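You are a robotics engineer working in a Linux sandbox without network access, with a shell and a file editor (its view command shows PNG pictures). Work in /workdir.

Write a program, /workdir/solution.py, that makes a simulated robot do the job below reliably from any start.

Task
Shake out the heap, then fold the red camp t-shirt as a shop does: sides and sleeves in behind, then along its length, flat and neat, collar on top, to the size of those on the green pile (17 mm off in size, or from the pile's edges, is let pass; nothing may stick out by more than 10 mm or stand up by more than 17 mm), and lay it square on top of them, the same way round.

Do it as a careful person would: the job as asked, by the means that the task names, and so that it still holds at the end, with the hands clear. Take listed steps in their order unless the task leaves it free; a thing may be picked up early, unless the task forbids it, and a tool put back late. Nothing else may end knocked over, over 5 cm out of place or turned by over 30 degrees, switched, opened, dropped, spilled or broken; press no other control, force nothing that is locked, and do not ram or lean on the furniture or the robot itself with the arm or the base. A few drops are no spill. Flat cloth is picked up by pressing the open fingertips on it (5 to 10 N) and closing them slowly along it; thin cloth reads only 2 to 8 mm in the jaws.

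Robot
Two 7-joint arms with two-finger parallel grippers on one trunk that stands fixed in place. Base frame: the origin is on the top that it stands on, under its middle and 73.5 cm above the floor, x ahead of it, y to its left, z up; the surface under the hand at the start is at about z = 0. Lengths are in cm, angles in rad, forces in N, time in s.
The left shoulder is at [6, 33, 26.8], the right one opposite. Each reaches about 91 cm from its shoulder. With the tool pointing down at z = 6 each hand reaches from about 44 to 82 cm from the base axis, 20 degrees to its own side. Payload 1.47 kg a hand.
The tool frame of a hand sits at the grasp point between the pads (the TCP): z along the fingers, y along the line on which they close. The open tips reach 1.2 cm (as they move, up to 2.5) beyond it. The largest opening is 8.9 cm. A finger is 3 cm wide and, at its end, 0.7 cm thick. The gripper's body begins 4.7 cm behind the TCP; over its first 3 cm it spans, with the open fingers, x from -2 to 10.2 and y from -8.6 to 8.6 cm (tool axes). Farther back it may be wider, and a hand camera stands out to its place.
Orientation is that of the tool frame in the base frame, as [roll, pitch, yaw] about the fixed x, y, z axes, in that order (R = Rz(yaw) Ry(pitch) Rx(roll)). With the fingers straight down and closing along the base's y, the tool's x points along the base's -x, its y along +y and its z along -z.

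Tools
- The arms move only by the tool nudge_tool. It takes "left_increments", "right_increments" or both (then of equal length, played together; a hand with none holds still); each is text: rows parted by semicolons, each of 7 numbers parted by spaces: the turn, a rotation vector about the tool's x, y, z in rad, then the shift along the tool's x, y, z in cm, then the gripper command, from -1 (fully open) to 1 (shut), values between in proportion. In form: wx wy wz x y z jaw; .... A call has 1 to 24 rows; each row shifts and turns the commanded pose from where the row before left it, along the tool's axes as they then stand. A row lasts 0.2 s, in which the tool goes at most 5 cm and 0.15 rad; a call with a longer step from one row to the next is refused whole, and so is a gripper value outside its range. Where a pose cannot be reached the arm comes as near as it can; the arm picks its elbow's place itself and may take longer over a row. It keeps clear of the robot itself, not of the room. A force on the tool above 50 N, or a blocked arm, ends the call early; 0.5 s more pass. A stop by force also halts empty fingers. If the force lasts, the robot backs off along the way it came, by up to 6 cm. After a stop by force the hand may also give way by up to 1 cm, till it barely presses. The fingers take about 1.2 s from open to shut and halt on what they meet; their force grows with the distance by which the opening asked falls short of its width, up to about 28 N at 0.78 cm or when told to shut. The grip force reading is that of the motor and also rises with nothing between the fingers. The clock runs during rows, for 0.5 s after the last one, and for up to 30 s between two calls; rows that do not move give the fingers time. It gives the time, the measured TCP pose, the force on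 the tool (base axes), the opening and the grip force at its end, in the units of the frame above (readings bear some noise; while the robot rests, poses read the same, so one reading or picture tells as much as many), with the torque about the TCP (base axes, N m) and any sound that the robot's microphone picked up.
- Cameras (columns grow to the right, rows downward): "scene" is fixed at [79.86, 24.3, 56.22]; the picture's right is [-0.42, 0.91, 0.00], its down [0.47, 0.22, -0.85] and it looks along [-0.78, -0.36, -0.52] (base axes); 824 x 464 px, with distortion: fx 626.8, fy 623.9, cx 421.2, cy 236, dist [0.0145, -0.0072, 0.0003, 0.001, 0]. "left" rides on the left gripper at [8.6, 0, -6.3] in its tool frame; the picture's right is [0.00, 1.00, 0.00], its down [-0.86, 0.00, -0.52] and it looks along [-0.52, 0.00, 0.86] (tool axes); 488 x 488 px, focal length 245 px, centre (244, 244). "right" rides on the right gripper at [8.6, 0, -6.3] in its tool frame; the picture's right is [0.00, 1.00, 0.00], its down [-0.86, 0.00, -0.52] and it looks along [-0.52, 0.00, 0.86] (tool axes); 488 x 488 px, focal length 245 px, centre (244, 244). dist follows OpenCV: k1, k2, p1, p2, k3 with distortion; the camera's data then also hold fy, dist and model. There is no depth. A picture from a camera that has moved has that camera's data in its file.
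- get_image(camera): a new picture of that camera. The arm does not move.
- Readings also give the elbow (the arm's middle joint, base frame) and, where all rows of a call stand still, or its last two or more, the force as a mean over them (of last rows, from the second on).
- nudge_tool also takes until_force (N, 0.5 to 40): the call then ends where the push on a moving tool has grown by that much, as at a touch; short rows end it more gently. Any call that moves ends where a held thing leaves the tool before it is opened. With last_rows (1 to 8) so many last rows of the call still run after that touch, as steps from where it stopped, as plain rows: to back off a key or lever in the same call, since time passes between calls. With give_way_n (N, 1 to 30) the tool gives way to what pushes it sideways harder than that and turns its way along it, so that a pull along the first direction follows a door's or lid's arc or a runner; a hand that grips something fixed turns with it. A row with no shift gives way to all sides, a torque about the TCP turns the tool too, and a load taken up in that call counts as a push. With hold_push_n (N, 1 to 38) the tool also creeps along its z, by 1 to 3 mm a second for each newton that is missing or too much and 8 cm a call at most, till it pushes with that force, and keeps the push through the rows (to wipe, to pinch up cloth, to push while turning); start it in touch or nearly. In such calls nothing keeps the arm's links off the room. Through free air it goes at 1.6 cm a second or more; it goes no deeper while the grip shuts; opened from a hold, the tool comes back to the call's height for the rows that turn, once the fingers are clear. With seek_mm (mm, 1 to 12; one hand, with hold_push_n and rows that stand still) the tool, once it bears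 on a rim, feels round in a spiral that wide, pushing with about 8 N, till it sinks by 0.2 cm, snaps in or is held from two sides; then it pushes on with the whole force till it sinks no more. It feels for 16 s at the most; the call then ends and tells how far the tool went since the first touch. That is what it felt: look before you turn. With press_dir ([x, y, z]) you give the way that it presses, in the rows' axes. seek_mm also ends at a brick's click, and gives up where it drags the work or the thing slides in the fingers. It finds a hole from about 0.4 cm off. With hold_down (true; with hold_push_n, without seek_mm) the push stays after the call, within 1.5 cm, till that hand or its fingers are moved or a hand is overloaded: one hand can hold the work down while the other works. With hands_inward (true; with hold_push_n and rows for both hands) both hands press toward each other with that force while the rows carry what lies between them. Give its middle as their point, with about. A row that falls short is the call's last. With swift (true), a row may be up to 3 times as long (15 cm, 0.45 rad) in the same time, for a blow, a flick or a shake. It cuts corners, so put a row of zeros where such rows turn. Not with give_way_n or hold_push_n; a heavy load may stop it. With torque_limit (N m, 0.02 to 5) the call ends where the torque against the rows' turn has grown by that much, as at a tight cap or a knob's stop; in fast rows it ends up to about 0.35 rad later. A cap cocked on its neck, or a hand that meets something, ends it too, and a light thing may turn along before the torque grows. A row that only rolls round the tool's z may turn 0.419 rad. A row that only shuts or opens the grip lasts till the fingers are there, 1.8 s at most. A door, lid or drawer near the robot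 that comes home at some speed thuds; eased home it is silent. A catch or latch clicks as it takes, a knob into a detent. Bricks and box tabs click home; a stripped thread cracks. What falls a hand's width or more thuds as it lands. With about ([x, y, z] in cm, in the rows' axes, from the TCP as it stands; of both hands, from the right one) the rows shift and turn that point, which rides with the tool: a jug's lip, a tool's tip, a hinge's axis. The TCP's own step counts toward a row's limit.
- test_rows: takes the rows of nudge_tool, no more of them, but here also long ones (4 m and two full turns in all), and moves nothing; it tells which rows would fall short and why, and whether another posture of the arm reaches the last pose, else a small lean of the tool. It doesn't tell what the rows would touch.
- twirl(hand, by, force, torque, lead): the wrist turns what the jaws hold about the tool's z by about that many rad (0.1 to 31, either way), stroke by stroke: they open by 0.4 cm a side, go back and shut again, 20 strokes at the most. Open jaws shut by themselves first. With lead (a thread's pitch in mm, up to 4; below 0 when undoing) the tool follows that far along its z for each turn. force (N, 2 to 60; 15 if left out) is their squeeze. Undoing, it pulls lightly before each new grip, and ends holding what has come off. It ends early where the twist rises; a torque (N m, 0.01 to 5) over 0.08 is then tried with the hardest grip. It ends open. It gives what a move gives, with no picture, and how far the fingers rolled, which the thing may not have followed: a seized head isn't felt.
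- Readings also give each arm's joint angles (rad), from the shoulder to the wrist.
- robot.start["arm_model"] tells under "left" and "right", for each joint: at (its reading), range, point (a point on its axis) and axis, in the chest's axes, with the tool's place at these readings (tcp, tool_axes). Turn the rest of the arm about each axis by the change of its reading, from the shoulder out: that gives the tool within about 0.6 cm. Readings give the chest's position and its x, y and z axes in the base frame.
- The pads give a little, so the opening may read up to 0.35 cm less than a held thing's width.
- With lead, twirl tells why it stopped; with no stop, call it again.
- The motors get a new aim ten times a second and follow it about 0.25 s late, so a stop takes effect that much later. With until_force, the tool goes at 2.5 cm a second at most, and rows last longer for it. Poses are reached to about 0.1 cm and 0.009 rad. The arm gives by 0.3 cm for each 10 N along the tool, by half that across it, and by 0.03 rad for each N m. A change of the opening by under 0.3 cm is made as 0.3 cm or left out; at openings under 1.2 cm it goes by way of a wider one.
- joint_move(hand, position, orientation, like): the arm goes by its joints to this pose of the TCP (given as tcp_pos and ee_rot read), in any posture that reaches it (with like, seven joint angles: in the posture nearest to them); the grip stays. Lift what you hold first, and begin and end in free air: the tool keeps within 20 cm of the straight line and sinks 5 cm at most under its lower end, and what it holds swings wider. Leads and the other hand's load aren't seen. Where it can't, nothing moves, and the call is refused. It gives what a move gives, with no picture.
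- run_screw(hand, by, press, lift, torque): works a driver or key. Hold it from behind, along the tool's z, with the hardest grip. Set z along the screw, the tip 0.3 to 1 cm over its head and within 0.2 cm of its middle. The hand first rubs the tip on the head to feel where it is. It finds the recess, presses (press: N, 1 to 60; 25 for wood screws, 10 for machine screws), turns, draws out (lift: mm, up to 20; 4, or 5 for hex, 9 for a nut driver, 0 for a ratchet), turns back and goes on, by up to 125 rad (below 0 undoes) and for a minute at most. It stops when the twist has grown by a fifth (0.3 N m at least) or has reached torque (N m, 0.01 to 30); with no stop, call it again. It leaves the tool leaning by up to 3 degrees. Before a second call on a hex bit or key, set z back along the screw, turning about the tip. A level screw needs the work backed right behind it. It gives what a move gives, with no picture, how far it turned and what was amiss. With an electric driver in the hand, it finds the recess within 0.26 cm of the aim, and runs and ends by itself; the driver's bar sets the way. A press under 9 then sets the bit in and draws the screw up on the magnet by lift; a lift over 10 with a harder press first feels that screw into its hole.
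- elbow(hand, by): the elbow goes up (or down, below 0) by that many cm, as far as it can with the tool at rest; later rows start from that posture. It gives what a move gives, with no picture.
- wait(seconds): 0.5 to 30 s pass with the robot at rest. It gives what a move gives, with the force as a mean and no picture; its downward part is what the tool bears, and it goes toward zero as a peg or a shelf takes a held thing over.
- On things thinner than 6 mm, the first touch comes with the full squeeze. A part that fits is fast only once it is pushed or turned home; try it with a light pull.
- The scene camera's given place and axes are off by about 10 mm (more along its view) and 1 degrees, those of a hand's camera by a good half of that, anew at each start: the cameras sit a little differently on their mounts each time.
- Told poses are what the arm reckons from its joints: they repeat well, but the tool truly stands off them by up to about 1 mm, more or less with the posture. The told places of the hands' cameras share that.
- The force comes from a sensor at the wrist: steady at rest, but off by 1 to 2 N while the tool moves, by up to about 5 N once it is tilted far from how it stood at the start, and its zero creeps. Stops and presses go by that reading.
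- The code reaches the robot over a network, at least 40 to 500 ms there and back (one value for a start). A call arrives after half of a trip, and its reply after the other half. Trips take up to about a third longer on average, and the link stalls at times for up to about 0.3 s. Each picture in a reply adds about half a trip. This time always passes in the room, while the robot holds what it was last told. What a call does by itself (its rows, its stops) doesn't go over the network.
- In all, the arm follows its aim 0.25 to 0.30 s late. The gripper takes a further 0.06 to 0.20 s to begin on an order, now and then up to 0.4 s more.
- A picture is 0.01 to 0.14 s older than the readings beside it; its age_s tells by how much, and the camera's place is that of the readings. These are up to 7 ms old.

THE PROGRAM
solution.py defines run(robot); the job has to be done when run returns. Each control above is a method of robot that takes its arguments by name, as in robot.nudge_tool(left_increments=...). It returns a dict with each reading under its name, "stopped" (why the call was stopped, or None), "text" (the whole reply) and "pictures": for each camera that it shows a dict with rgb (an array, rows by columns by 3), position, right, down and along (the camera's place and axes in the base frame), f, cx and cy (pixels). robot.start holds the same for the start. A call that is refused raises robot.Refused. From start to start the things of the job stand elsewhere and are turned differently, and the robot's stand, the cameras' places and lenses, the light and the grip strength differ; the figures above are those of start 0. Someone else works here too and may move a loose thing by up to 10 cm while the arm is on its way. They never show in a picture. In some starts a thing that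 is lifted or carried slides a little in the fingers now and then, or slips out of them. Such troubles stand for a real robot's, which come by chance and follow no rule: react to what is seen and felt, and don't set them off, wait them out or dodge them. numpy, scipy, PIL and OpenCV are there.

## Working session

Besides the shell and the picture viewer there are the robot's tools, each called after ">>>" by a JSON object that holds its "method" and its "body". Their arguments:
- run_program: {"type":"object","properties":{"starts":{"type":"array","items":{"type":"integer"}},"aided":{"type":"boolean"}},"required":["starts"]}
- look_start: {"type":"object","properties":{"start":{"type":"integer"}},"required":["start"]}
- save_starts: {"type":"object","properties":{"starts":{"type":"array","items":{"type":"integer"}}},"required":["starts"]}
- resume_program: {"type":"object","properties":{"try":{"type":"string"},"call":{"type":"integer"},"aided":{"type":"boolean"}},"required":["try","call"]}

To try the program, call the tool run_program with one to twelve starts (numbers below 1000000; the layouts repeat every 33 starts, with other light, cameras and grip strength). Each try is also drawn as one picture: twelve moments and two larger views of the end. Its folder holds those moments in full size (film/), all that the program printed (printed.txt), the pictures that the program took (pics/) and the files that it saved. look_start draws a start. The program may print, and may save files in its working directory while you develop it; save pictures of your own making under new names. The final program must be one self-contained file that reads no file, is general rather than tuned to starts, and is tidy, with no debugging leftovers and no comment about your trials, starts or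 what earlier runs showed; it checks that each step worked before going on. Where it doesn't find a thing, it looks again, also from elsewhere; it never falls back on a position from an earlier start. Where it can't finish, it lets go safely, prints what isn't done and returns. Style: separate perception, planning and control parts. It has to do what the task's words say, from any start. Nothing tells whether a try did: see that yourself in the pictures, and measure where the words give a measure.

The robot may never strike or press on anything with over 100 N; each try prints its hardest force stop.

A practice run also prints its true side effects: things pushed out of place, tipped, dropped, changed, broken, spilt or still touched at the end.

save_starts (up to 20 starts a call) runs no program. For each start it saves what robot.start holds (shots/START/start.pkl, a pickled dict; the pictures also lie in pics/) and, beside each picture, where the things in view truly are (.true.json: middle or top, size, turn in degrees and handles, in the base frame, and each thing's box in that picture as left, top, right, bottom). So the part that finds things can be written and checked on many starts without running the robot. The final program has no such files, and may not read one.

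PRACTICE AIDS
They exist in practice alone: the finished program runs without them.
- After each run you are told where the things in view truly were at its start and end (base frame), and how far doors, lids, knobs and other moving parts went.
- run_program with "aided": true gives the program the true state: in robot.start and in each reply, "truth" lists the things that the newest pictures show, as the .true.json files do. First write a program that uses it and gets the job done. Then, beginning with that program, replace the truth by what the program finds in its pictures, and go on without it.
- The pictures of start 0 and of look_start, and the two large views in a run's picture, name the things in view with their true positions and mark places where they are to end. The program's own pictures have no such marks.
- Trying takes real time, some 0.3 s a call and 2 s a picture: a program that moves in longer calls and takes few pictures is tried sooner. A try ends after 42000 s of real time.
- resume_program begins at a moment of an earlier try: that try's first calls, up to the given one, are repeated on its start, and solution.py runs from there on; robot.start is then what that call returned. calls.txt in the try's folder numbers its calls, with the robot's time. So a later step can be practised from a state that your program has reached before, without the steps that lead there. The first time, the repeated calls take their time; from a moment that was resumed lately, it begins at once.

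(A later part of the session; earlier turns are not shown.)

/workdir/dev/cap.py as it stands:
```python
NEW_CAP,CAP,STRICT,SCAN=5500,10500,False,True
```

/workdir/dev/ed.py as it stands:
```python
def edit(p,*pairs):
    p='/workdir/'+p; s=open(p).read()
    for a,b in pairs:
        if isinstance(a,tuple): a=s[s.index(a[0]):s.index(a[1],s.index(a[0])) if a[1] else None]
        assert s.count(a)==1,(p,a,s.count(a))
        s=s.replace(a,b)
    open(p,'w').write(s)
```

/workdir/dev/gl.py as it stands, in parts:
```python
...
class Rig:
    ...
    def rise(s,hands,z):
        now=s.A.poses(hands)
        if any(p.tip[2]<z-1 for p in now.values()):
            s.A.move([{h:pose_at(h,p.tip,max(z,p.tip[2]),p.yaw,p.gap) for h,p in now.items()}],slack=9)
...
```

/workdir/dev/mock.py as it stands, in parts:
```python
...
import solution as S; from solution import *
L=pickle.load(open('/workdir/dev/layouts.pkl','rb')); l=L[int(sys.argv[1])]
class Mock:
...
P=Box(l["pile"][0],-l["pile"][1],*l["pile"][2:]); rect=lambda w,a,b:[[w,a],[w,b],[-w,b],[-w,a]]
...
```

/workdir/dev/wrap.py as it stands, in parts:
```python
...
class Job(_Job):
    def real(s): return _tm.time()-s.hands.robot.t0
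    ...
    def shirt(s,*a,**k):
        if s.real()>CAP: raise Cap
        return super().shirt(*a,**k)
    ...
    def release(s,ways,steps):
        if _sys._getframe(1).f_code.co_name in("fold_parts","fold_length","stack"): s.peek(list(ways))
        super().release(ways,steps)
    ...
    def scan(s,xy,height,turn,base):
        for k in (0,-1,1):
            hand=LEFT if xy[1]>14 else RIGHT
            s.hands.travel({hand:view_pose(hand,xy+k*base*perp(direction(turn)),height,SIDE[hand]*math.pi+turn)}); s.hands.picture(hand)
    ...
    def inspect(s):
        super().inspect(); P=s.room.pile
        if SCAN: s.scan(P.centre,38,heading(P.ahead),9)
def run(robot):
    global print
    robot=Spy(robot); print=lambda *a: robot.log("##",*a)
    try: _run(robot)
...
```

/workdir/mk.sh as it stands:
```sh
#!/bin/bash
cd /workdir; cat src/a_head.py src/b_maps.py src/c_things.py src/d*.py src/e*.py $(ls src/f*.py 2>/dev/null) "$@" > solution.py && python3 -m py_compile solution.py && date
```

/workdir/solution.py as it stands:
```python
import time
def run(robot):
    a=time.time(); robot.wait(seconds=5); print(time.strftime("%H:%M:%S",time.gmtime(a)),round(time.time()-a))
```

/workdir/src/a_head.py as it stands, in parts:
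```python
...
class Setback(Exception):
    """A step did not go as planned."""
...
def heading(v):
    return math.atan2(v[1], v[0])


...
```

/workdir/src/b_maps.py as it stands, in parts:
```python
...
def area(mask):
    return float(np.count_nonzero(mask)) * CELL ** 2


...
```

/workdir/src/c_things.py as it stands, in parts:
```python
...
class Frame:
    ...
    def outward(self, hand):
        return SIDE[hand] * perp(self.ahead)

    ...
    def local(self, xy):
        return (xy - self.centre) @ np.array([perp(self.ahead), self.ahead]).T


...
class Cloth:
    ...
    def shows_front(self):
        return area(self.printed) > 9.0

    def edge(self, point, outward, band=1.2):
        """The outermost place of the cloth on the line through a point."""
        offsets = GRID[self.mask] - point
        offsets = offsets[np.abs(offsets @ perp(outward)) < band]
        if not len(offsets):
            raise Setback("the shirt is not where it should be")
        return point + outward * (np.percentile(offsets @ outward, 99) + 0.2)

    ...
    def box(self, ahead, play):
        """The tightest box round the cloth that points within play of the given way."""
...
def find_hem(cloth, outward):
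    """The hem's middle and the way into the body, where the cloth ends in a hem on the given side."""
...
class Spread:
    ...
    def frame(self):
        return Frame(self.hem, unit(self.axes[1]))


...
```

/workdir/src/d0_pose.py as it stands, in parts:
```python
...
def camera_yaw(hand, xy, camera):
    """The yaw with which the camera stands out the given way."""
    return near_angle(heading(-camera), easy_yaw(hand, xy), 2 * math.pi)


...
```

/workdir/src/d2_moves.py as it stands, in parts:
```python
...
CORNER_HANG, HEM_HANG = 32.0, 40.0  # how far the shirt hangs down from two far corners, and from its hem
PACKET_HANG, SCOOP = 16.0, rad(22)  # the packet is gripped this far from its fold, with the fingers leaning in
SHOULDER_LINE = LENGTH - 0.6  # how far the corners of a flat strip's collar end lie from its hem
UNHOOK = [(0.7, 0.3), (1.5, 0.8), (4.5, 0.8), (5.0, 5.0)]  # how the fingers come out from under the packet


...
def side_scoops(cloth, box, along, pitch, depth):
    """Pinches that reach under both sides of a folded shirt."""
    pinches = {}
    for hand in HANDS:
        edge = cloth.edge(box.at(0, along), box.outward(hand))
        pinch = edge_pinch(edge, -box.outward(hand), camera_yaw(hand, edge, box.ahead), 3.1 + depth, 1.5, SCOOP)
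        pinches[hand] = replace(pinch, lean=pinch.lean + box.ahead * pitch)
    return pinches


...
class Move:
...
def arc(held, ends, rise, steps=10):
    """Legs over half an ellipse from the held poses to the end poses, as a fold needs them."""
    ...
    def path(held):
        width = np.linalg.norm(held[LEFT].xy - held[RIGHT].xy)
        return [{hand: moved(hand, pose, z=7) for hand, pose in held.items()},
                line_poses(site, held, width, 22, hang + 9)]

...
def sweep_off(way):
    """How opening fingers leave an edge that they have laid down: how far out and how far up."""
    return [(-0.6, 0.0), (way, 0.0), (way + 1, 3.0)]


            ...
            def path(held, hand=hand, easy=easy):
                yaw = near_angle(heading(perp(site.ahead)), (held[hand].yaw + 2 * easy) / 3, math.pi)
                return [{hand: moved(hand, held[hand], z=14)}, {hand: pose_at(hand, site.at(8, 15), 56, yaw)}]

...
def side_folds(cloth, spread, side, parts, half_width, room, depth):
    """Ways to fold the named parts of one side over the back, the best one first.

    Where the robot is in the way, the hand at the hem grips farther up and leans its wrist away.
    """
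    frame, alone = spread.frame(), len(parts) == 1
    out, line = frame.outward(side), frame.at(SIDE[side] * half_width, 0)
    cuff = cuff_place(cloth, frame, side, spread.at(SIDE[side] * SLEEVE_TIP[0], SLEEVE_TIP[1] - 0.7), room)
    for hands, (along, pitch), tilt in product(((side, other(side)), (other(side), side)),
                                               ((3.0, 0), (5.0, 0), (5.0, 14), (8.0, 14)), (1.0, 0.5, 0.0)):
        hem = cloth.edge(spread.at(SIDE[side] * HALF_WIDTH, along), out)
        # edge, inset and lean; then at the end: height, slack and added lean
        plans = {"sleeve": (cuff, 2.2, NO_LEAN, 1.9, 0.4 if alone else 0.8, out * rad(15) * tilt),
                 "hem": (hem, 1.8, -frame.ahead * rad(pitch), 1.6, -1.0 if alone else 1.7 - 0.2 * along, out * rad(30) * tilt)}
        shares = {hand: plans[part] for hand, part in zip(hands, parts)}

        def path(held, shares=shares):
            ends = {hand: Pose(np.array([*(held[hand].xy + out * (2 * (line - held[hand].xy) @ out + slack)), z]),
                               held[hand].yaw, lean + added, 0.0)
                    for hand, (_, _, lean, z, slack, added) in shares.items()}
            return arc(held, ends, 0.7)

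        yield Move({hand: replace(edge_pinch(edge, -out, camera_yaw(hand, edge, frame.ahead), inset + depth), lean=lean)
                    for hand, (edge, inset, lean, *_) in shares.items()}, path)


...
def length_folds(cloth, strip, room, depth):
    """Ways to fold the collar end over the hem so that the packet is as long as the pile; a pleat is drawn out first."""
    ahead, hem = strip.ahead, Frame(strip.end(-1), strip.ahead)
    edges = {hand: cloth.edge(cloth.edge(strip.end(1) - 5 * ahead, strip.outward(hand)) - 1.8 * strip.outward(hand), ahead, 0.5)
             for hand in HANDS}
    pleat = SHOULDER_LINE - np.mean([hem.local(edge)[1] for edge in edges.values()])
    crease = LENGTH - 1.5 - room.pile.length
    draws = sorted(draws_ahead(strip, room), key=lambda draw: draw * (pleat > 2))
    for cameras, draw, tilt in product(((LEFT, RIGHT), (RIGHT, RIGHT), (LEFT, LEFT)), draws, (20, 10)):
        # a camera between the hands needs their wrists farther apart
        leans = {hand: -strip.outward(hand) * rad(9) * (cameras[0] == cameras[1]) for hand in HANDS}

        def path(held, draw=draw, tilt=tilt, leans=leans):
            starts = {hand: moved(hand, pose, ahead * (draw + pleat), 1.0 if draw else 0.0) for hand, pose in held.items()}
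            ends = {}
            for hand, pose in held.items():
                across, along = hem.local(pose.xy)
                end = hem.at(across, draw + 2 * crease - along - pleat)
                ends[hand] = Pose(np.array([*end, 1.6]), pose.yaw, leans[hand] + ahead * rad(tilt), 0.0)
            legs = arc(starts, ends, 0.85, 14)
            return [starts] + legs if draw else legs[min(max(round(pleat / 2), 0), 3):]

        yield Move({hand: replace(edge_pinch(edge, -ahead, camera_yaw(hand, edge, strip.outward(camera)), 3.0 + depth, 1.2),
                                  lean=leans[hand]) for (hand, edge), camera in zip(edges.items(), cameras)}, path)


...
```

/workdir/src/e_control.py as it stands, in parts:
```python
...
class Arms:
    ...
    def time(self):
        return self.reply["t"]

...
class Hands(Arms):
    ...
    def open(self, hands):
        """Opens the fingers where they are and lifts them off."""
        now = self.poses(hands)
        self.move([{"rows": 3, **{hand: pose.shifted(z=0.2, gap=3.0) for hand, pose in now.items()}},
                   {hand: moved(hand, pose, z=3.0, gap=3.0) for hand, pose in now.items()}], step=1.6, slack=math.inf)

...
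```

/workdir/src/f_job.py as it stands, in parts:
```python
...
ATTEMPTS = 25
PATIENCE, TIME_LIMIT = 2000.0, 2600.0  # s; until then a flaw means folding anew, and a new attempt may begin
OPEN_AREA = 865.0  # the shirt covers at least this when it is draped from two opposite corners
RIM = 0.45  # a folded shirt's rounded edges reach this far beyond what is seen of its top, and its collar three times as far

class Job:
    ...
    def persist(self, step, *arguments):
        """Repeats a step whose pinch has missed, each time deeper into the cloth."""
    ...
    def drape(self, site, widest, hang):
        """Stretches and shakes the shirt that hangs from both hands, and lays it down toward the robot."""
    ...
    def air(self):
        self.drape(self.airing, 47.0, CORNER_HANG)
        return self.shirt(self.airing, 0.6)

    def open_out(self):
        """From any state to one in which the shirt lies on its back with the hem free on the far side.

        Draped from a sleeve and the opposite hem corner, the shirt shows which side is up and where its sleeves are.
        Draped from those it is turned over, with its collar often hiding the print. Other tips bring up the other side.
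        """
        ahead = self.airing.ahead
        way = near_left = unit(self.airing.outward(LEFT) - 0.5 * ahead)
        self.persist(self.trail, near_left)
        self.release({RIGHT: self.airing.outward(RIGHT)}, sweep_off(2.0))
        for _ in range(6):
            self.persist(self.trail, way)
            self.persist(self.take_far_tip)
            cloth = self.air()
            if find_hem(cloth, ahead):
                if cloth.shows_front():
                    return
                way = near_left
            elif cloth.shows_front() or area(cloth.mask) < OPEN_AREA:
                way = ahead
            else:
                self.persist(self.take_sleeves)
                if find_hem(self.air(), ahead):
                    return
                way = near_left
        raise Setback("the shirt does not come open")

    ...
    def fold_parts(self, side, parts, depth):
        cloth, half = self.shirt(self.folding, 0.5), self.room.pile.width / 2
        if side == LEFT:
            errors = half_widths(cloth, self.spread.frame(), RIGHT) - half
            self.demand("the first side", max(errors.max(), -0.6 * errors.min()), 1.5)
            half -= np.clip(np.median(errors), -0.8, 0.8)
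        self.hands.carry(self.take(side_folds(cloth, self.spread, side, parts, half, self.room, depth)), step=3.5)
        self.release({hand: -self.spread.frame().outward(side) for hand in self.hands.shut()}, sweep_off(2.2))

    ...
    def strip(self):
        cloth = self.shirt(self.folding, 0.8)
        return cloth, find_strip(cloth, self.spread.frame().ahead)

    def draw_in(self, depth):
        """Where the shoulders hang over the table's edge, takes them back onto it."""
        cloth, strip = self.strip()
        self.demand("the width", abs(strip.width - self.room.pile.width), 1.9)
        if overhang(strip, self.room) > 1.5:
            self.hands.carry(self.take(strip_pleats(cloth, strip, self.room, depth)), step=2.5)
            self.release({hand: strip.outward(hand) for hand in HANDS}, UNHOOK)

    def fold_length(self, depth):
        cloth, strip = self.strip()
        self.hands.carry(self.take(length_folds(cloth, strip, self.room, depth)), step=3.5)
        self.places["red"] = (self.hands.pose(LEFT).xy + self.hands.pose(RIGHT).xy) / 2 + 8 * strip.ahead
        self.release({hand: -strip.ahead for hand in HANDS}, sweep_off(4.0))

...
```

```bash
cd /workdir && cat > /tmp/e.py <<'EOF'
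import sys; sys.path.insert(0,'/workdir/dev')
from ed import edit
edit('src/c_things.py',
('''    def edge(self, point, outward, band=1.2):''',
'''    def lies_face_up(self, hem):
        """Whether the print shows on the chest, and not just on a collar flap that has fallen over the back."""
        return area(self.printed & (hem.local(GRID)[..., 1] < 24.5)) > 1.5

    def edge(self, point, outward, band=1.2):'''))
edit('src/d2_moves.py',
('PACKET_HANG, SCOOP = 16.0, rad(22)','PACKET_HANG, SCOOP = 15.0, rad(22)'),
('''UNHOOK = [(0.7, 0.3), (1.5, 0.8), (4.5, 0.8), (5.0, 5.0)]  # how the fingers come out from under the packet
''','''
# How the fingers come out from under a side, as (out, up): smoothing the packet's top, or sparing the strip's flaps.
UNHOOK = [(0.7, 0.3), (1.5, 0.8), (4.5, 0.8), (5.0, 5.0)]
SLIP_OUT = [(0.7, 0.3), (1.5, 1.2), (3.5, 3.5), (4.0, 5.0)]
'''),
('camera_yaw(hand, edge, box.ahead), 3.1 + depth, 1.5, SCOOP)','camera_yaw(hand, edge, box.ahead), 3.3 + depth, 1.5, SCOOP)'),
('''plans = {"sleeve": (cuff, 2.2, NO_LEAN, 1.9, 0.4 if alone else 0.8, out * rad(15) * tilt),
                 "hem": (hem, 1.8, -frame.ahead * rad(pitch), 1.6, -1.0 if alone else 1.7 - 0.2 * along, out * rad(30) * tilt)}''',
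'''plans = {"sleeve": (cuff, 2.2, NO_LEAN, 2.1, 0.3 if alone else 0.6, out * rad(15) * tilt),
                 "hem": (hem, 1.8, -frame.ahead * rad(pitch), 2.2, -1.0 if alone else 1.1 - 0.2 * along, out * rad(30) * tilt)}'''),
('''    """Ways to fold the collar end over the hem so that the packet is as long as the pile; a pleat is drawn out first."""''',
'''    """Ways to fold the collar end over the hem so that the packet is as long as the pile; a pleat is drawn out first.

    The pinches take the flaps along, and the hands come down in a straight line: so the sleeves do not swing out.
    """'''),
('''            legs = arc(starts, ends, 0.85, 14)
''','''            rise = arc(starts, ends, 0.87, 14)
            legs = rise[:7] + rise[-1:]
'''),
('strip.outward(camera)), 3.0 + depth, 1.2),','strip.outward(camera)), 4.0 + depth, 1.2),'))
edit('src/f_job.py',
('''RIM = 0.45''','''SPREADING = 0.6  # the strip is folded this much narrower than the pile, as it widens when it is handled
RIM = 0.45'''),
('''            cloth = self.air()
            if find_hem(cloth, ahead):
                if cloth.shows_front():
                    return
                way = near_left
            elif cloth.shows_front() or area(cloth.mask) < OPEN_AREA:
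                way = ahead
            else:
                self.persist(self.take_sleeves)
                if find_hem(self.air(), ahead):
                    return
                way = near_left
''','''            cloth, hem = self.air()
            turned = not hem and not cloth.shows_front() and area(cloth.mask) > OPEN_AREA
            if turned:
                self.persist(self.take_sleeves)
                cloth, hem = self.air()
            if hem and (cloth.lies_face_up(hem) or turned and not cloth.shows_front()):
                return
            way = near_left if hem or turned else ahead
'''),
('''        self.drape(self.airing, 47.0, CORNER_HANG)
        return self.shirt(self.airing, 0.6)
''','''        """Drapes the shirt from two corners; gives it, and its hem where that lies free on the far side."""
        self.drape(self.airing, 47.0, CORNER_HANG)
        cloth = self.shirt(self.airing, 0.6)
        return cloth, find_hem(cloth, self.airing.ahead)
'''),
('''self.shirt(self.folding, 0.5), self.room.pile.width / 2''','''self.shirt(self.folding, 0.5), (self.room.pile.width - SPREADING) / 2'''),
('half -= np.clip(np.median(errors), -0.8, 0.8)','half -= np.clip(np.median(errors), -0.25, 0.8)'),
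('abs(strip.width - self.room.pile.width), 1.9)','abs(strip.width + SPREADING / 2 - self.room.pile.width), 1.7)'),
('''self.release({hand: strip.outward(hand) for hand in HANDS}, UNHOOK)''','''self.release({hand: strip.outward(hand) for hand in HANDS}, SLIP_OUT)'''),
('sweep_off(4.0))','sweep_off(4.8))'),
('PATIENCE, TIME_LIMIT = 2000.0, 2600.0','PATIENCE, TIME_LIMIT = 1800.0, 2400.0'))
edit('dev/wrap.py',
('''        if SCAN: s.scan(P.centre,38,heading(P.ahead),9)
''','''        if SCAN: s.scan(P.centre,38,heading(P.ahead),9)
        print("DONE",round(s.hands.time()))
        if s.real()<NEW_CAP: raise Setback("once more")
'''))
open('/workdir/dev/cap.py','w').write('NEW_CAP,CAP,STRICT,SCAN=8000,13800,False,False\n')
EOF
python3 /tmp/e.py && grep -n "def fold_length" -A6 src/f_job.py && cat dev/mock.py | head -70
```

```text
233:    def fold_length(self, depth):
234-        cloth, strip = self.strip()
235-        self.hands.carry(self.take(length_folds(cloth, strip, self.room, depth)), step=3.5)
236-        self.places["red"] = (self.hands.pose(LEFT).xy + self.hands.pose(RIGHT).xy) / 2 + 8 * strip.ahead
237-        self.release({hand: -strip.ahead for hand in HANDS}, sweep_off(4.8))
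238-
239-    def packet(self, z, ahead):
import sys,pickle; sys.path.insert(0,'/workdir')
import solution as S; from solution import *
L=pickle.load(open('/workdir/dev/layouts.pkl','rb')); l=L[int(sys.argv[1])]
class Mock:
    class Refused(Exception): pass
    def __init__(s):
        s.start=pickle.load(open('/workdir/shots/8/start.pkl','rb')); s.rep={k:v for k,v in s.start.items()}; s.t=0
    def nudge_tool(s,**k):
        r=dict(s.rep); r['stopped']=None; r['text']=''; r['t']=s.t
        for h in HANDS:
            if h+'_increments' not in k: continue
            R=Rotation.from_euler('xyz',r[h+'_ee_rot']).as_matrix(); p=np.array(r[h+'_tcp_pos'],float); j=list(r[h+'_joint angles']); rows=k[h+'_increments'].split(';'); assert len(rows)<=24
            for row in rows:
                v=np.array(row.split(),float); m=3 if k.get('swift') else 1
                assert np.linalg.norm(v[3:6])<=5*m and np.linalg.norm(v[:3])<=.15*m,(row,k)
                a=heading(p[:2]-SHOULDER[h]); p=p+R@v[3:6]; R=R@Rotation.from_rotvec(v[:3]).as_matrix(); j[6]+=SIDE[h]*(-v[2]-(heading(p[:2]-SHOULDER[h])-a))
            r[h+'_tcp_pos']=list(p); r[h+'_ee_rot']=Rotation.from_matrix(R).as_euler('xyz'); r[h+'_joint angles']=j; r[h+'_finger_gap']=max(0.3,(1-v[6])/2*8.9)
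        s.t+=len(rows)*.2+.7; s.rep=r
        f=sys._getframe(1); n=[]
        while f: n.append(f.f_code.co_name); f=f.f_back
        if '-v' in sys.argv: print(f"{s.t:.0f}",'/'.join(n[1:4][::-1]),len(rows),*[(np.round(r[h+'_tcp_pos']).tolist(),round(r[h+'_joint angles'][6],1)) for h in HANDS])
        return r
    def joint_move(s,hand,position,orientation,like):
        r=dict(s.rep); r['stopped']=None; r['text']=''; s.t+=3; r['t']=s.t
        r[hand+'_tcp_pos']=position; r[hand+'_ee_rot']=orientation; r[hand+'_joint angles']=like; s.rep=r
        if '-v' in sys.argv: print(f"{s.t:.0f} swing",hand,np.round(position),round(like[6],1))
        return r
    def elbow(s,hand,by): return s.rep
    def wait(s,seconds): return s.rep
    def test_rows(s,**k): return {}
    def get_image(s,camera): return {"pictures":{camera:s.start['pictures'][camera]}}
def poly(F,pts,white=None):
    m=np.zeros(MAP_SHAPE,np.uint8); cv2.fillPoly(m,[to_cell(np.array([F.at(*p) for p in pts])).round().astype(np.int32)],1)
    return Cloth(m>0,distance_map(F.at(*white))<4 if white else m>9,True)
P=Box(l["pile"][0],-l["pile"][1],*l["pile"][2:]); rect=lambda w,a,b:[[w,a],[w,b],[-w,b],[-w,a]]
def survey(s):
    s.table=np.unpackbits(l['table']).reshape(MAP_SHAPE)>0; s.mounts={h:np.zeros(6) for h in HANDS}; s.places={"red":np.array([40,-5.]),"green":P.centre}
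    for leg in SURVEY: s.hands.travel(leg)
Job.survey=survey; cnt={}
def fc(view,z,colour,within):
    f=sys._getframe(1); n=[]
    while f:
        n.append(f.f_code.co_name)
        if 'self' in f.f_locals and isinstance(f.f_locals['self'],Job): J=f.f_locals['self']; loc=f.f_locals if f.f_code.co_name=='fold_parts' else locals().get('loc',{})
        f=f.f_back
    if colour=='green' and 'inspect' in n: return None
    if colour=='green': return poly(P,rect(9,-10.8,10.8),(0,4))
    A,F=J.airing,J.folding
    if 'trail' in n or 'take_far_tip' in n: return poly(A,[[18,15],[0,22],[-28,15],[0,8]])
    if 'air' in n:
        cnt['o']=cnt.get('o',0)+1
        if cnt['o']>2: return poly(Frame(A.at(0,31),-A.ahead),OUTLINE,(0,20))
    if 'take_sleeves' in n or 'open_out' in n: return poly(A,[[24,-1],[-25,-1],[-16,29],[8,22]])
    if 'take_hem' in n: return poly(Frame(A.at(0,31),-A.ahead),OUTLINE)
    if 'inspect' in n or 'check_landing' in n: return poly(P,rect(9.3,-11,11),(0,4))
    if 'packet' in n: return poly(F,rect(9.3,-4,18.3),(0,12))
    if 'strip' in n:
        c=poly(F,rect(9.3,-2,40)); return replace(c,mask=c.mask&J.table)
    if 'smooth_out' in n:
        cnt['p']=cnt.get('p',0)+1
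        if cnt['p']<=2: return poly(F,np.clip(OUTLINE,[-21.5,-9],[21.5,99])-[0,2])
    if loc.get('side')==LEFT: return poly(F,np.clip(OUTLINE,[-9.3,-9],[99,99])-[0,2])
    return poly(F,OUTLINE-[0,2])
S.find_cloth=fc; S.ATTEMPTS=2
run(Mock())
```

```bash
cd /workdir && ./mk.sh dev/spy.py dev/wrap.py dev/cap.py && sed -i 's/^NEW_CAP,CAP/NEW_CAP,CAP/' solution.py && cd /tmp/m && for l in 8 31 4 25 14 18 12 30 15; do python3 /workdir/dev/mock.py $l 2>&1 | tail -3; echo "L$l: $(grep '##' log.txt | cut -c4-60 | tr '\n' ';' | cut -c1-520)"; done; cp -r /workdir/src /workdir/old/src_041
```

```text
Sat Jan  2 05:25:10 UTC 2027
L8: laid out: 1.00 sleeves 0.84, length 1.004;laid out: 1.00 sleeves 1.00, length 1.004;the first side: 0.1 cm off;the width: 0.7 cm off;an edge: 0.0 cm off;the size: 1.3 cm off;an edge: 0.1 cm off;the size: 0.9 cm off;the place: 0.9 cm off;DONE 437;Starting again: once more;laid out: 1.00 sleeves 1.00, length 1.004;the first side: 0.1 cm off;the width: 0.7 cm off;an edge: 0.0 cm off;the size: 1.3 cm off;an edge: 0.1 cm off;the size: 0.9 cm off;the place: 0.9 cm off;DONE 745;Starting again: once more;Not done, the shir
L31: laid out: 1.00 sleeves 0.83, length 1.002;laid out: 1.00 sleeves 1.00, length 1.002;the first side: 0.1 cm off;the width: 0.1 cm off;an edge: 0.1 cm off;the size: 1.4 cm off;an edge: 0.1 cm off;the size: 1.1 cm off;the place: 1.0 cm off;DONE 458;Starting again: once more;laid out: 1.00 sleeves 1.00, length 1.002;the first side: 0.1 cm off;the width: 0.1 cm off;an edge: 0.1 cm off;the size: 1.4 cm off;an edge: 0.1 cm off;the size: 1.1 cm off;the place: 1.0 cm off;DONE 782;Starting again: once more;Not done, the shir
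L4: laid out: 1.00 sleeves 0.83, length 0.999;laid out: 1.00 sleeves 1.00, length 1.002;the first side: 0.1 cm off;the width: 0.1 cm off;an edge: 0.1 cm off;the size: 1.3 cm off;an edge: 0.1 cm off;the size: 1.1 cm off;the place: 1.0 cm off;DONE 466;Starting again: once more;laid out: 1.00 sleeves 1.00, length 1.002;the first side: 0.1 cm off;the width: 0.1 cm off;an edge: 0.1 cm off;the size: 1.3 cm off;an edge: 0.1 cm off;the size: 1.1 cm off;the place: 1.0 cm off;DONE 798;Starting again: once more;Not done, the shir
L25: laid out: 1.00 sleeves 0.83, length 1.001;laid out: 1.00 sleeves 1.00, length 1.003;the first side: 0.2 cm off;the width: 0.1 cm off;an edge: 0.0 cm off;the size: 1.2 cm off;an edge: 0.1 cm off;the size: 0.7 cm off;the place: 0.8 cm off;DONE 470;Starting again: once more;laid out: 1.00 sleeves 1.00, length 1.003;the first side: 0.2 cm off;the width: 0.1 cm off;an edge: 0.0 cm off;the size: 1.2 cm off;an edge: 0.1 cm off;the size: 0.7 cm off;the place: 0.8 cm off;DONE 806;Starting again: once more;Not done, the shir
L14: laid out: 1.00 sleeves 0.84, length 1.004;laid out: 1.00 sleeves 1.00, length 1.004;the first side: 0.0 cm off;the width: 0.5 cm off;an edge: 0.0 cm off;the size: 1.3 cm off;an edge: 0.1 cm off;the size: 1.1 cm off;the place: 1.0 cm off;DONE 447;Starting again: once more;laid out: 1.00 sleeves 1.00, length 1.004;the first side: 0.0 cm off;the width: 0.5 cm off;an edge: 0.0 cm off;the size: 1.3 cm off;an edge: 0.1 cm off;the size: 1.1 cm off;the place: 1.0 cm off;DONE 760;Starting again: once more;Not done, the shir
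L18: laid out: 1.00 sleeves 0.86, length 1.001;the first side: 0.0 cm off;the width: 0.6 cm off;an edge: 0.0 cm off;the size: 1.4 cm off;an edge: 0.1 cm off;the size: 1.1 cm off;the place: 1.1 cm off;DONE 446;Starting again: once more;laid out: 1.00 sleeves 0.86, length 1.001;the first side: 0.0 cm off;the width: 0.6 cm off;an edge: 0.0 cm off;the size: 1.4 cm off;an edge: 0.1 cm off;the size: 1.1 cm off;the place: 1.1 cm off;DONE 783;Starting again: once more;Not done, the shirt is not folded and stacked: no attempt;
L12: laid out: 1.00 sleeves 0.83, length 1.000;laid out: 1.00 sleeves 1.00, length 1.001;the first side: 0.2 cm off;the width: 0.0 cm off;an edge: 0.1 cm off;the size: 1.0 cm off;an edge: 0.1 cm off;the size: 0.9 cm off;the place: 1.0 cm off;DONE 452;Starting again: once more;laid out: 1.00 sleeves 1.00, length 1.001;the first side: 0.2 cm off;the width: 0.0 cm off;an edge: 0.1 cm off;the size: 1.0 cm off;an edge: 0.1 cm off;the size: 0.9 cm off;the place: 1.0 cm off;DONE 772;Starting again: once more;Not done, the shir
L30: laid out: 1.00 sleeves 0.83, length 1.004;laid out: 1.00 sleeves 1.00, length 1.004;the first side: 0.2 cm off;the width: 0.1 cm off;an edge: 0.1 cm off;the size: 1.2 cm off;an edge: 0.1 cm off;the size: 1.1 cm off;the place: 1.0 cm off;DONE 468;Starting again: once more;laid out: 1.00 sleeves 1.00, length 1.004;the first side: 0.2 cm off;the width: 0.1 cm off;an edge: 0.1 cm off;the size: 1.2 cm off;an edge: 0.1 cm off;the size: 1.1 cm off;the place: 1.0 cm off;DONE 802;Starting again: once more;Not done, the shir
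L15: laid out: 1.00 sleeves 0.83, length 1.006;laid out: 1.00 sleeves 1.00, length 1.006;the first side: 0.1 cm off;the width: 0.1 cm off;an edge: 0.1 cm off;the size: 1.1 cm off;an edge: 0.1 cm off;the size: 1.1 cm off;the place: 1.0 cm off;DONE 448;Starting again: once more;laid out: 1.00 sleeves 1.00, length 1.006;the first side: 0.1 cm off;the width: 0.1 cm off;an edge: 0.1 cm off;the size: 1.1 cm off;an edge: 0.1 cm off;the size: 1.1 cm off;the place: 1.0 cm off;DONE 763;Starting again: once more;Not done, the shir
```

>>> {"method": "run_program", "body": {"starts": [132,136,137,141,144,148,150,156,157,160,162,163], "aided": true}}

```text
start 132: the program ran to its end; ended at 912 s after 547 calls; force stops 0; side effects: none; picture: runs/041_start132/film.png
truly, at the start (base frame, cm): red camp t-shirt middle [34.5, -2.2, 2.9], its own corners (two of the hem, then the upper outer ends) [[28.7, -1.1, 0.1], [34.9, 0.4, 0.1], [41.2, 3.5, 0.2], [28.9, -7.2, 0.1]], the middle of its top edge [40.3, -0.9, 1.7], 20% lying open; folded green t-shirt middle [35.6, 44.2, 4.0], turned 118.0 degrees; folded green t-shirt middle [36.0, 44.4, 1.9], turned 115.0 degrees; shirt board middle [36.0, 44.1, 0.5], turned 117.0 degrees
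truly, at the end (base frame, cm): red camp t-shirt middle [36.4, 44.4, 6.1], its own corners (two of the hem, then the upper outer ends) [[29.7, 39.2, 5.5], [27.1, 43.7, 5.8], [36.5, 40.9, 6.0], [30.4, 47.3, 6.4]], the middle of its top edge [26.1, 38.7, 5.2], 28% lying open; shirt board middle [36.0, 44.1, 0.5], turned 117.0 degrees

start 136: the program ran to its end; ended at 1178 s after 669 calls; force stops 0; side effects: none; picture: runs/041_start136/film.png
truly, at the start (base frame, cm): red camp t-shirt middle [22.4, -2.3, 2.9], its own corners (two of the hem, then the upper outer ends) [[22.7, 3.5, 0.1], [25.0, -2.4, 0.1], [28.9, -8.3, 0.2], [16.6, 2.5, 0.1]], the middle of its top edge [24.4, -7.9, 1.7], 21% lying open; folded green t-shirt middle [53.6, 28.0, 4.0], turned 67.0 degrees; folded green t-shirt middle [53.6, 27.6, 1.9], turned 64.0 degrees; shirt board middle [53.7, 27.6, 0.5], turned 66.0 degrees
truly, at the end (base frame, cm): red camp t-shirt middle [54.5, 27.5, 6.1], its own corners (two of the hem, then the upper outer ends) [[45.5, 29.1, 5.6], [48.4, 34.8, 5.8], [51.3, 28.1, 5.5], [55.4, 27.8, 6.2]], the middle of its top edge [44.1, 32.7, 5.2], 30% lying open; shirt board middle [53.8, 27.6, 0.5], turned 66.0 degrees

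start 137: the program ran to its end; ended at 1149 s after 595 calls; force stops 0; side effects: none; picture: runs/041_start137/film.png
truly, at the start (base frame, cm): red camp t-shirt middle [35.7, 8.0, 2.9], its own corners (two of the hem, then the upper outer ends) [[30.0, 9.5, 0.1], [36.3, 10.5, 0.1], [42.9, 13.1, 0.2], [29.7, 3.4, 0.1]], the middle of its top edge [41.5, 8.7, 1.7], 20% lying open; folded green t-shirt middle [42.4, 38.3, 4.0], turned 104.0 degrees; folded green t-shirt middle [42.5, 37.4, 1.9], turned 102.0 degrees; shirt board middle [42.7, 38.0, 0.5], turned 103.0 degrees
truly, at the end (base frame, cm): red camp t-shirt middle [43.8, 38.6, 6.2], its own corners (two of the hem, then the upper outer ends) [[37.2, 35.0, 5.6], [35.1, 40.2, 5.8], [42.2, 38.4, 5.6], [42.6, 41.2, 6.6]], the middle of its top edge [32.1, 36.0, 5.2], 29% lying open; folded green t-shirt middle [42.5, 38.3, 4.0], turned 104.0 degrees; folded green t-shirt middle [42.5, 37.4, 1.9], turned 102.0 degrees; shirt board middle [42.8, 38.1, 0.5], turned 103.0 degrees

start 141: the program ran to its end; ended at 1005 s after 549 calls; force stops 0; side effects: none; picture: runs/041_start141/film.png
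truly, at the start (base frame, cm): red camp t-shirt middle [44.3, -8.7, 2.9], its own corners (two of the hem, then the upper outer ends) [[39.0, -6.2, 0.1], [45.4, -6.3, 0.1], [52.3, -5.0, 0.2], [37.6, -12.1, 0.1]], the middle of its top edge [50.2, -9.0, 1.7], 20% lying open; folded green t-shirt middle [44.1, 29.9, 4.0], turned 106.0 degrees; folded green t-shirt middle [44.3, 29.1, 1.9], turned 103.0 degrees; shirt board middle [44.5, 29.7, 0.5], turned 105.0 degrees
truly, at the end (base frame, cm): red camp t-shirt middle [44.9, 30.0, 6.1], its own corners (two of the hem, then the upper outer ends) [[37.2, 26.3, 5.5], [36.4, 32.1, 5.9], [42.3, 32.8, 5.6], [44.1, 25.0, 6.0]], the middle of its top edge [33.2, 27.9, 5.2], 28% lying open; folded green t-shirt middle [44.2, 29.9, 4.0], turned 106.0 degrees; folded green t-shirt middle [44.3, 29.1, 1.9], turned 103.0 degrees; shirt board middle [44.5, 29.7, 0.5], turned 105.0 degrees

start 144: the program ran to its end; ended at 960 s after 498 calls; force stops 0; side effects: none; picture: runs/041_start144/film.png
truly, at the start (base frame, cm): red camp t-shirt middle [30.2, -16.5, 2.9], its own corners (two of the hem, then the upper outer ends) [[25.1, -13.6, 0.1], [31.4, -14.2, 0.1], [38.4, -13.4, 0.2], [23.2, -19.4, 0.1]], the middle of its top edge [36.0, -17.3, 1.7], 21% lying open; folded green t-shirt middle [31.6, 12.1, 4.0], turned 112.0 degrees; folded green t-shirt middle [31.9, 11.8, 1.9], turned 110.0 degrees; shirt board middle [32.0, 11.9, 0.5], turned 111.0 degrees
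truly, at the end (base frame, cm): red camp t-shirt middle [34.6, 13.6, 6.0], its own corners (two of the hem, then the upper outer ends) [[32.7, 12.2, 5.2], [26.2, 14.8, 5.7], [33.3, 14.7, 5.9], [37.9, 8.4, 5.2]], the middle of its top edge [22.3, 9.5, 5.2], 33% lying open; folded green t-shirt middle [31.6, 12.2, 4.0], turned 112.0 degrees

start 148: the program ran to its end; ended at 904 s after 518 calls; force stops 0; side effects: none; picture: runs/041_start148/film.png
truly, at the start (base frame, cm): red camp t-shirt middle [46.2, -7.9, 2.9], its own corners (two of the hem, then the upper outer ends) [[41.6, -4.2, 0.1], [47.8, -5.8, 0.1], [54.8, -6.0, 0.2], [38.9, -9.7, 0.1]], the middle of its top edge [51.9, -9.5, 1.7], 20% lying open; folded green t-shirt middle [50.3, 27.1, 4.0], turned 103.0 degrees; folded green t-shirt middle [50.3, 26.2, 1.9], turned 100.0 degrees; shirt board middle [50.6, 26.9, 0.5], turned 101.0 degrees
truly, at the end (base frame, cm): red camp t-shirt middle [50.9, 27.2, 6.1], its own corners (two of the hem, then the upper outer ends) [[43.7, 22.1, 5.5], [42.0, 28.3, 6.1], [48.4, 32.0, 5.9], [47.0, 30.4, 7.1]], the middle of its top edge [39.8, 24.9, 5.2], 29% lying open; folded green t-shirt middle [50.3, 27.1, 4.0], turned 103.0 degrees; folded green t-shirt middle [50.4, 26.2, 1.9], turned 100.0 degrees; shirt board middle [50.6, 26.9, 0.5], turned 101.0 degrees

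start 150: the program ran to its end; ended at 863 s after 465 calls; force stops 0; side effects: none; picture: runs/041_start150/film.png
truly, at the start (base frame, cm): red camp t-shirt middle [22.6, -14.3, 2.9], its own corners (two of the hem, then the upper outer ends) [[19.0, -9.7, 0.1], [24.6, -12.7, 0.1], [31.4, -14.6, 0.2], [15.0, -14.4, 0.1]], the middle of its top edge [27.7, -17.3, 1.7], 21% lying open; folded green t-shirt middle [29.4, 25.9, 4.0], turned 105.0 degrees; folded green t-shirt middle [29.5, 25.0, 1.9], turned 102.0 degrees; shirt board middle [29.8, 25.7, 0.5], turned 104.0 degrees
truly, at the end (base frame, cm): red camp t-shirt middle [21.7, -33.2, 0.9], its own corners (two of the hem, then the upper outer ends) [[13.1, -6.4, 0.8], [25.6, -28.0, 0.1], [8.5, -51.6, 0.2], [42.5, -23.5, 0.3]], the middle of its top edge [28.7, -44.5, 0.2], 54% lying open; folded green t-shirt middle [29.4, 26.0, 4.0], turned 105.0 degrees; folded green t-shirt middle [29.6, 25.0, 1.9], turned 102.0 degrees; shirt board middle [29.8, 25.7, 0.5], turned 104.0 degrees

start 156: the program ran to its end; ended at 984 s after 520 calls; force stops 0; side effects: none; picture: runs/041_start156/film.png
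truly, at the start (base frame, cm): red camp t-shirt middle [44.4, -10.1, 2.9], its own corners (two of the hem, then the upper outer ends) [[38.5, -9.6, 0.1], [44.5, -7.5, 0.1], [50.5, -3.7, 0.2], [39.4, -15.7, 0.1]], the middle of its top edge [50.0, -8.2, 1.7], 21% lying open; folded green t-shirt middle [44.4, 27.2, 4.0], turned 70.0 degrees; folded green t-shirt middle [44.5, 26.6, 1.9], turned 67.0 degrees; shirt board middle [44.5, 26.8, 0.5], turned 69.0 degrees
truly, at the end (base frame, cm): red camp t-shirt middle [45.6, 25.9, 6.1], its own corners (two of the hem, then the upper outer ends) [[35.8, 25.2, 6.2], [40.0, 31.7, 5.7], [42.9, 28.7, 5.5], [43.7, 19.9, 6.3]], the middle of its top edge [33.9, 28.5, 5.3], 28% lying open; folded green t-shirt middle [44.4, 27.2, 4.0], turned 70.0 degrees; shirt board middle [44.5, 26.8, 0.5], turned 69.0 degrees

start 157: the program ran to its end; ended at 1178 s after 638 calls; force stops 0; side effects: none; picture: runs/041_start157/film.png
truly, at the start (base frame, cm): red camp t-shirt middle [27.2, -12.3, 2.9], its own corners (two of the hem, then the upper outer ends) [[23.3, -8.0, 0.1], [29.1, -10.6, 0.1], [36.0, -12.0, 0.2], [19.7, -12.9, 0.1]], the middle of its top edge [32.5, -14.9, 1.7], 20% lying open; folded green t-shirt middle [28.3, 20.3, 4.0], turned 77.0 degrees; folded green t-shirt middle [28.5, 20.2, 1.9], turned 74.0 degrees; shirt board middle [28.5, 20.0, 0.5], turned 76.0 degrees
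truly, at the end (base frame, cm): red camp t-shirt middle [30.4, 18.0, 5.9], its own corners (two of the hem, then the upper outer ends) [[22.8, 16.6, 5.2], [38.2, 8.0, 1.2], [35.8, 29.8, 3.6], [24.5, 11.5, 5.8]], the middle of its top edge [18.3, 24.6, 5.4], 35% lying open; folded green t-shirt middle [28.4, 20.4, 4.0], turned 77.0 degrees; folded green t-shirt middle [28.5, 20.2, 1.9], turned 74.0 degrees; shirt board middle [28.5, 20.0, 0.5], turned 76.0 degrees

start 160: the program ran to its end; ended at 869 s after 454 calls; force stops 0; side effects: none; picture: runs/041_start160/film.png
truly, at the start (base frame, cm): red camp t-shirt middle [30.7, -3.2, 2.9], its own corners (two of the hem, then the upper outer ends) [[25.2, -1.1, 0.1], [31.6, -0.7, 0.1], [38.3, 1.3, 0.2], [24.3, -7.2, 0.1]], the middle of its top edge [36.6, -2.9, 1.7], 21% lying open; folded green t-shirt middle [39.5, 40.3, 4.0], turned 79.0 degrees; folded green t-shirt middle [39.7, 40.3, 1.9], turned 76.0 degrees; shirt board middle [39.7, 39.9, 0.5], turned 78.0 degrees
truly, at the end (base frame, cm): red camp t-shirt middle [33.9, -3.9, 0.6], its own corners (two of the hem, then the upper outer ends) [[24.0, -21.7, 3.2], [42.7, -8.1, 1.3], [23.2, 22.3, 1.0], [53.4, -16.4, 0.8]], the middle of its top edge [44.3, 8.3, 0.2], 62% lying open; folded green t-shirt middle [39.6, 40.3, 4.0], turned 79.0 degrees; folded green t-shirt middle [39.7, 40.3, 1.9], turned 76.0 degrees; shirt board middle [39.7, 39.9, 0.5], turned 78.0 degrees

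start 162: the program ran to its end; ended at 1140 s after 567 calls; force stops 0; side effects: none; picture: runs/041_start162/film.png
truly, at the start (base frame, cm): red camp t-shirt middle [28.7, -1.7, 2.9], its own corners (two of the hem, then the upper outer ends) [[24.5, 2.5, 0.1], [30.5, 0.2, 0.1], [37.4, -0.7, 0.2], [21.2, -2.7, 0.1]], the middle of its top edge [34.1, -3.9, 1.7], 20% lying open; folded green t-shirt middle [32.7, 28.4, 4.0], turned 72.0 degrees; folded green t-shirt middle [32.9, 27.9, 1.9], turned 69.0 degrees; shirt board middle [32.9, 28.1, 0.5], turned 71.0 degrees
truly, at the end (base frame, cm): red camp t-shirt middle [23.7, -28.0, 0.9], its own corners (two of the hem, then the upper outer ends) [[13.7, -48.4, 1.3], [25.3, -37.5, 0.1], [14.8, -4.2, 1.2], [45.1, -33.8, 0.6]], the middle of its top edge [31.4, -12.9, 0.6], 58% lying open; folded green t-shirt middle [32.7, 28.4, 4.0], turned 72.0 degrees; folded green t-shirt middle [32.9, 27.9, 1.9], turned 69.0 degrees; shirt board middle [32.9, 28.1, 0.5], turned 71.0 degrees

start 163: the program ran to its end; ended at 839 s after 556 calls; force stops 0; side effects: none; picture: runs/041_start163/film.png
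truly, at the start (base frame, cm): red camp t-shirt middle [18.6, -10.9, 2.9], its own corners (two of the hem, then the upper outer ends) [[17.2, -5.2, 0.1], [21.2, -10.2, 0.1], [26.6, -14.6, 0.2], [11.7, -7.9, 0.1]], the middle of its top edge [22.2, -15.6, 1.7], 20% lying open; folded green t-shirt middle [57.3, 9.7, 4.0], turned 67.0 degrees; folded green t-shirt middle [57.3, 9.3, 1.9], turned 65.0 degrees; shirt board middle [57.4, 9.3, 0.5], turned 66.0 degrees
truly, at the end (base frame, cm): red camp t-shirt middle [58.7, 10.7, 6.2], its own corners (two of the hem, then the upper outer ends) [[48.5, 9.6, 6.0], [53.2, 17.4, 6.2], [59.8, 18.4, 6.5], [60.0, 11.4, 6.5]], the middle of its top edge [48.8, 15.7, 5.6], 28% lying open
```

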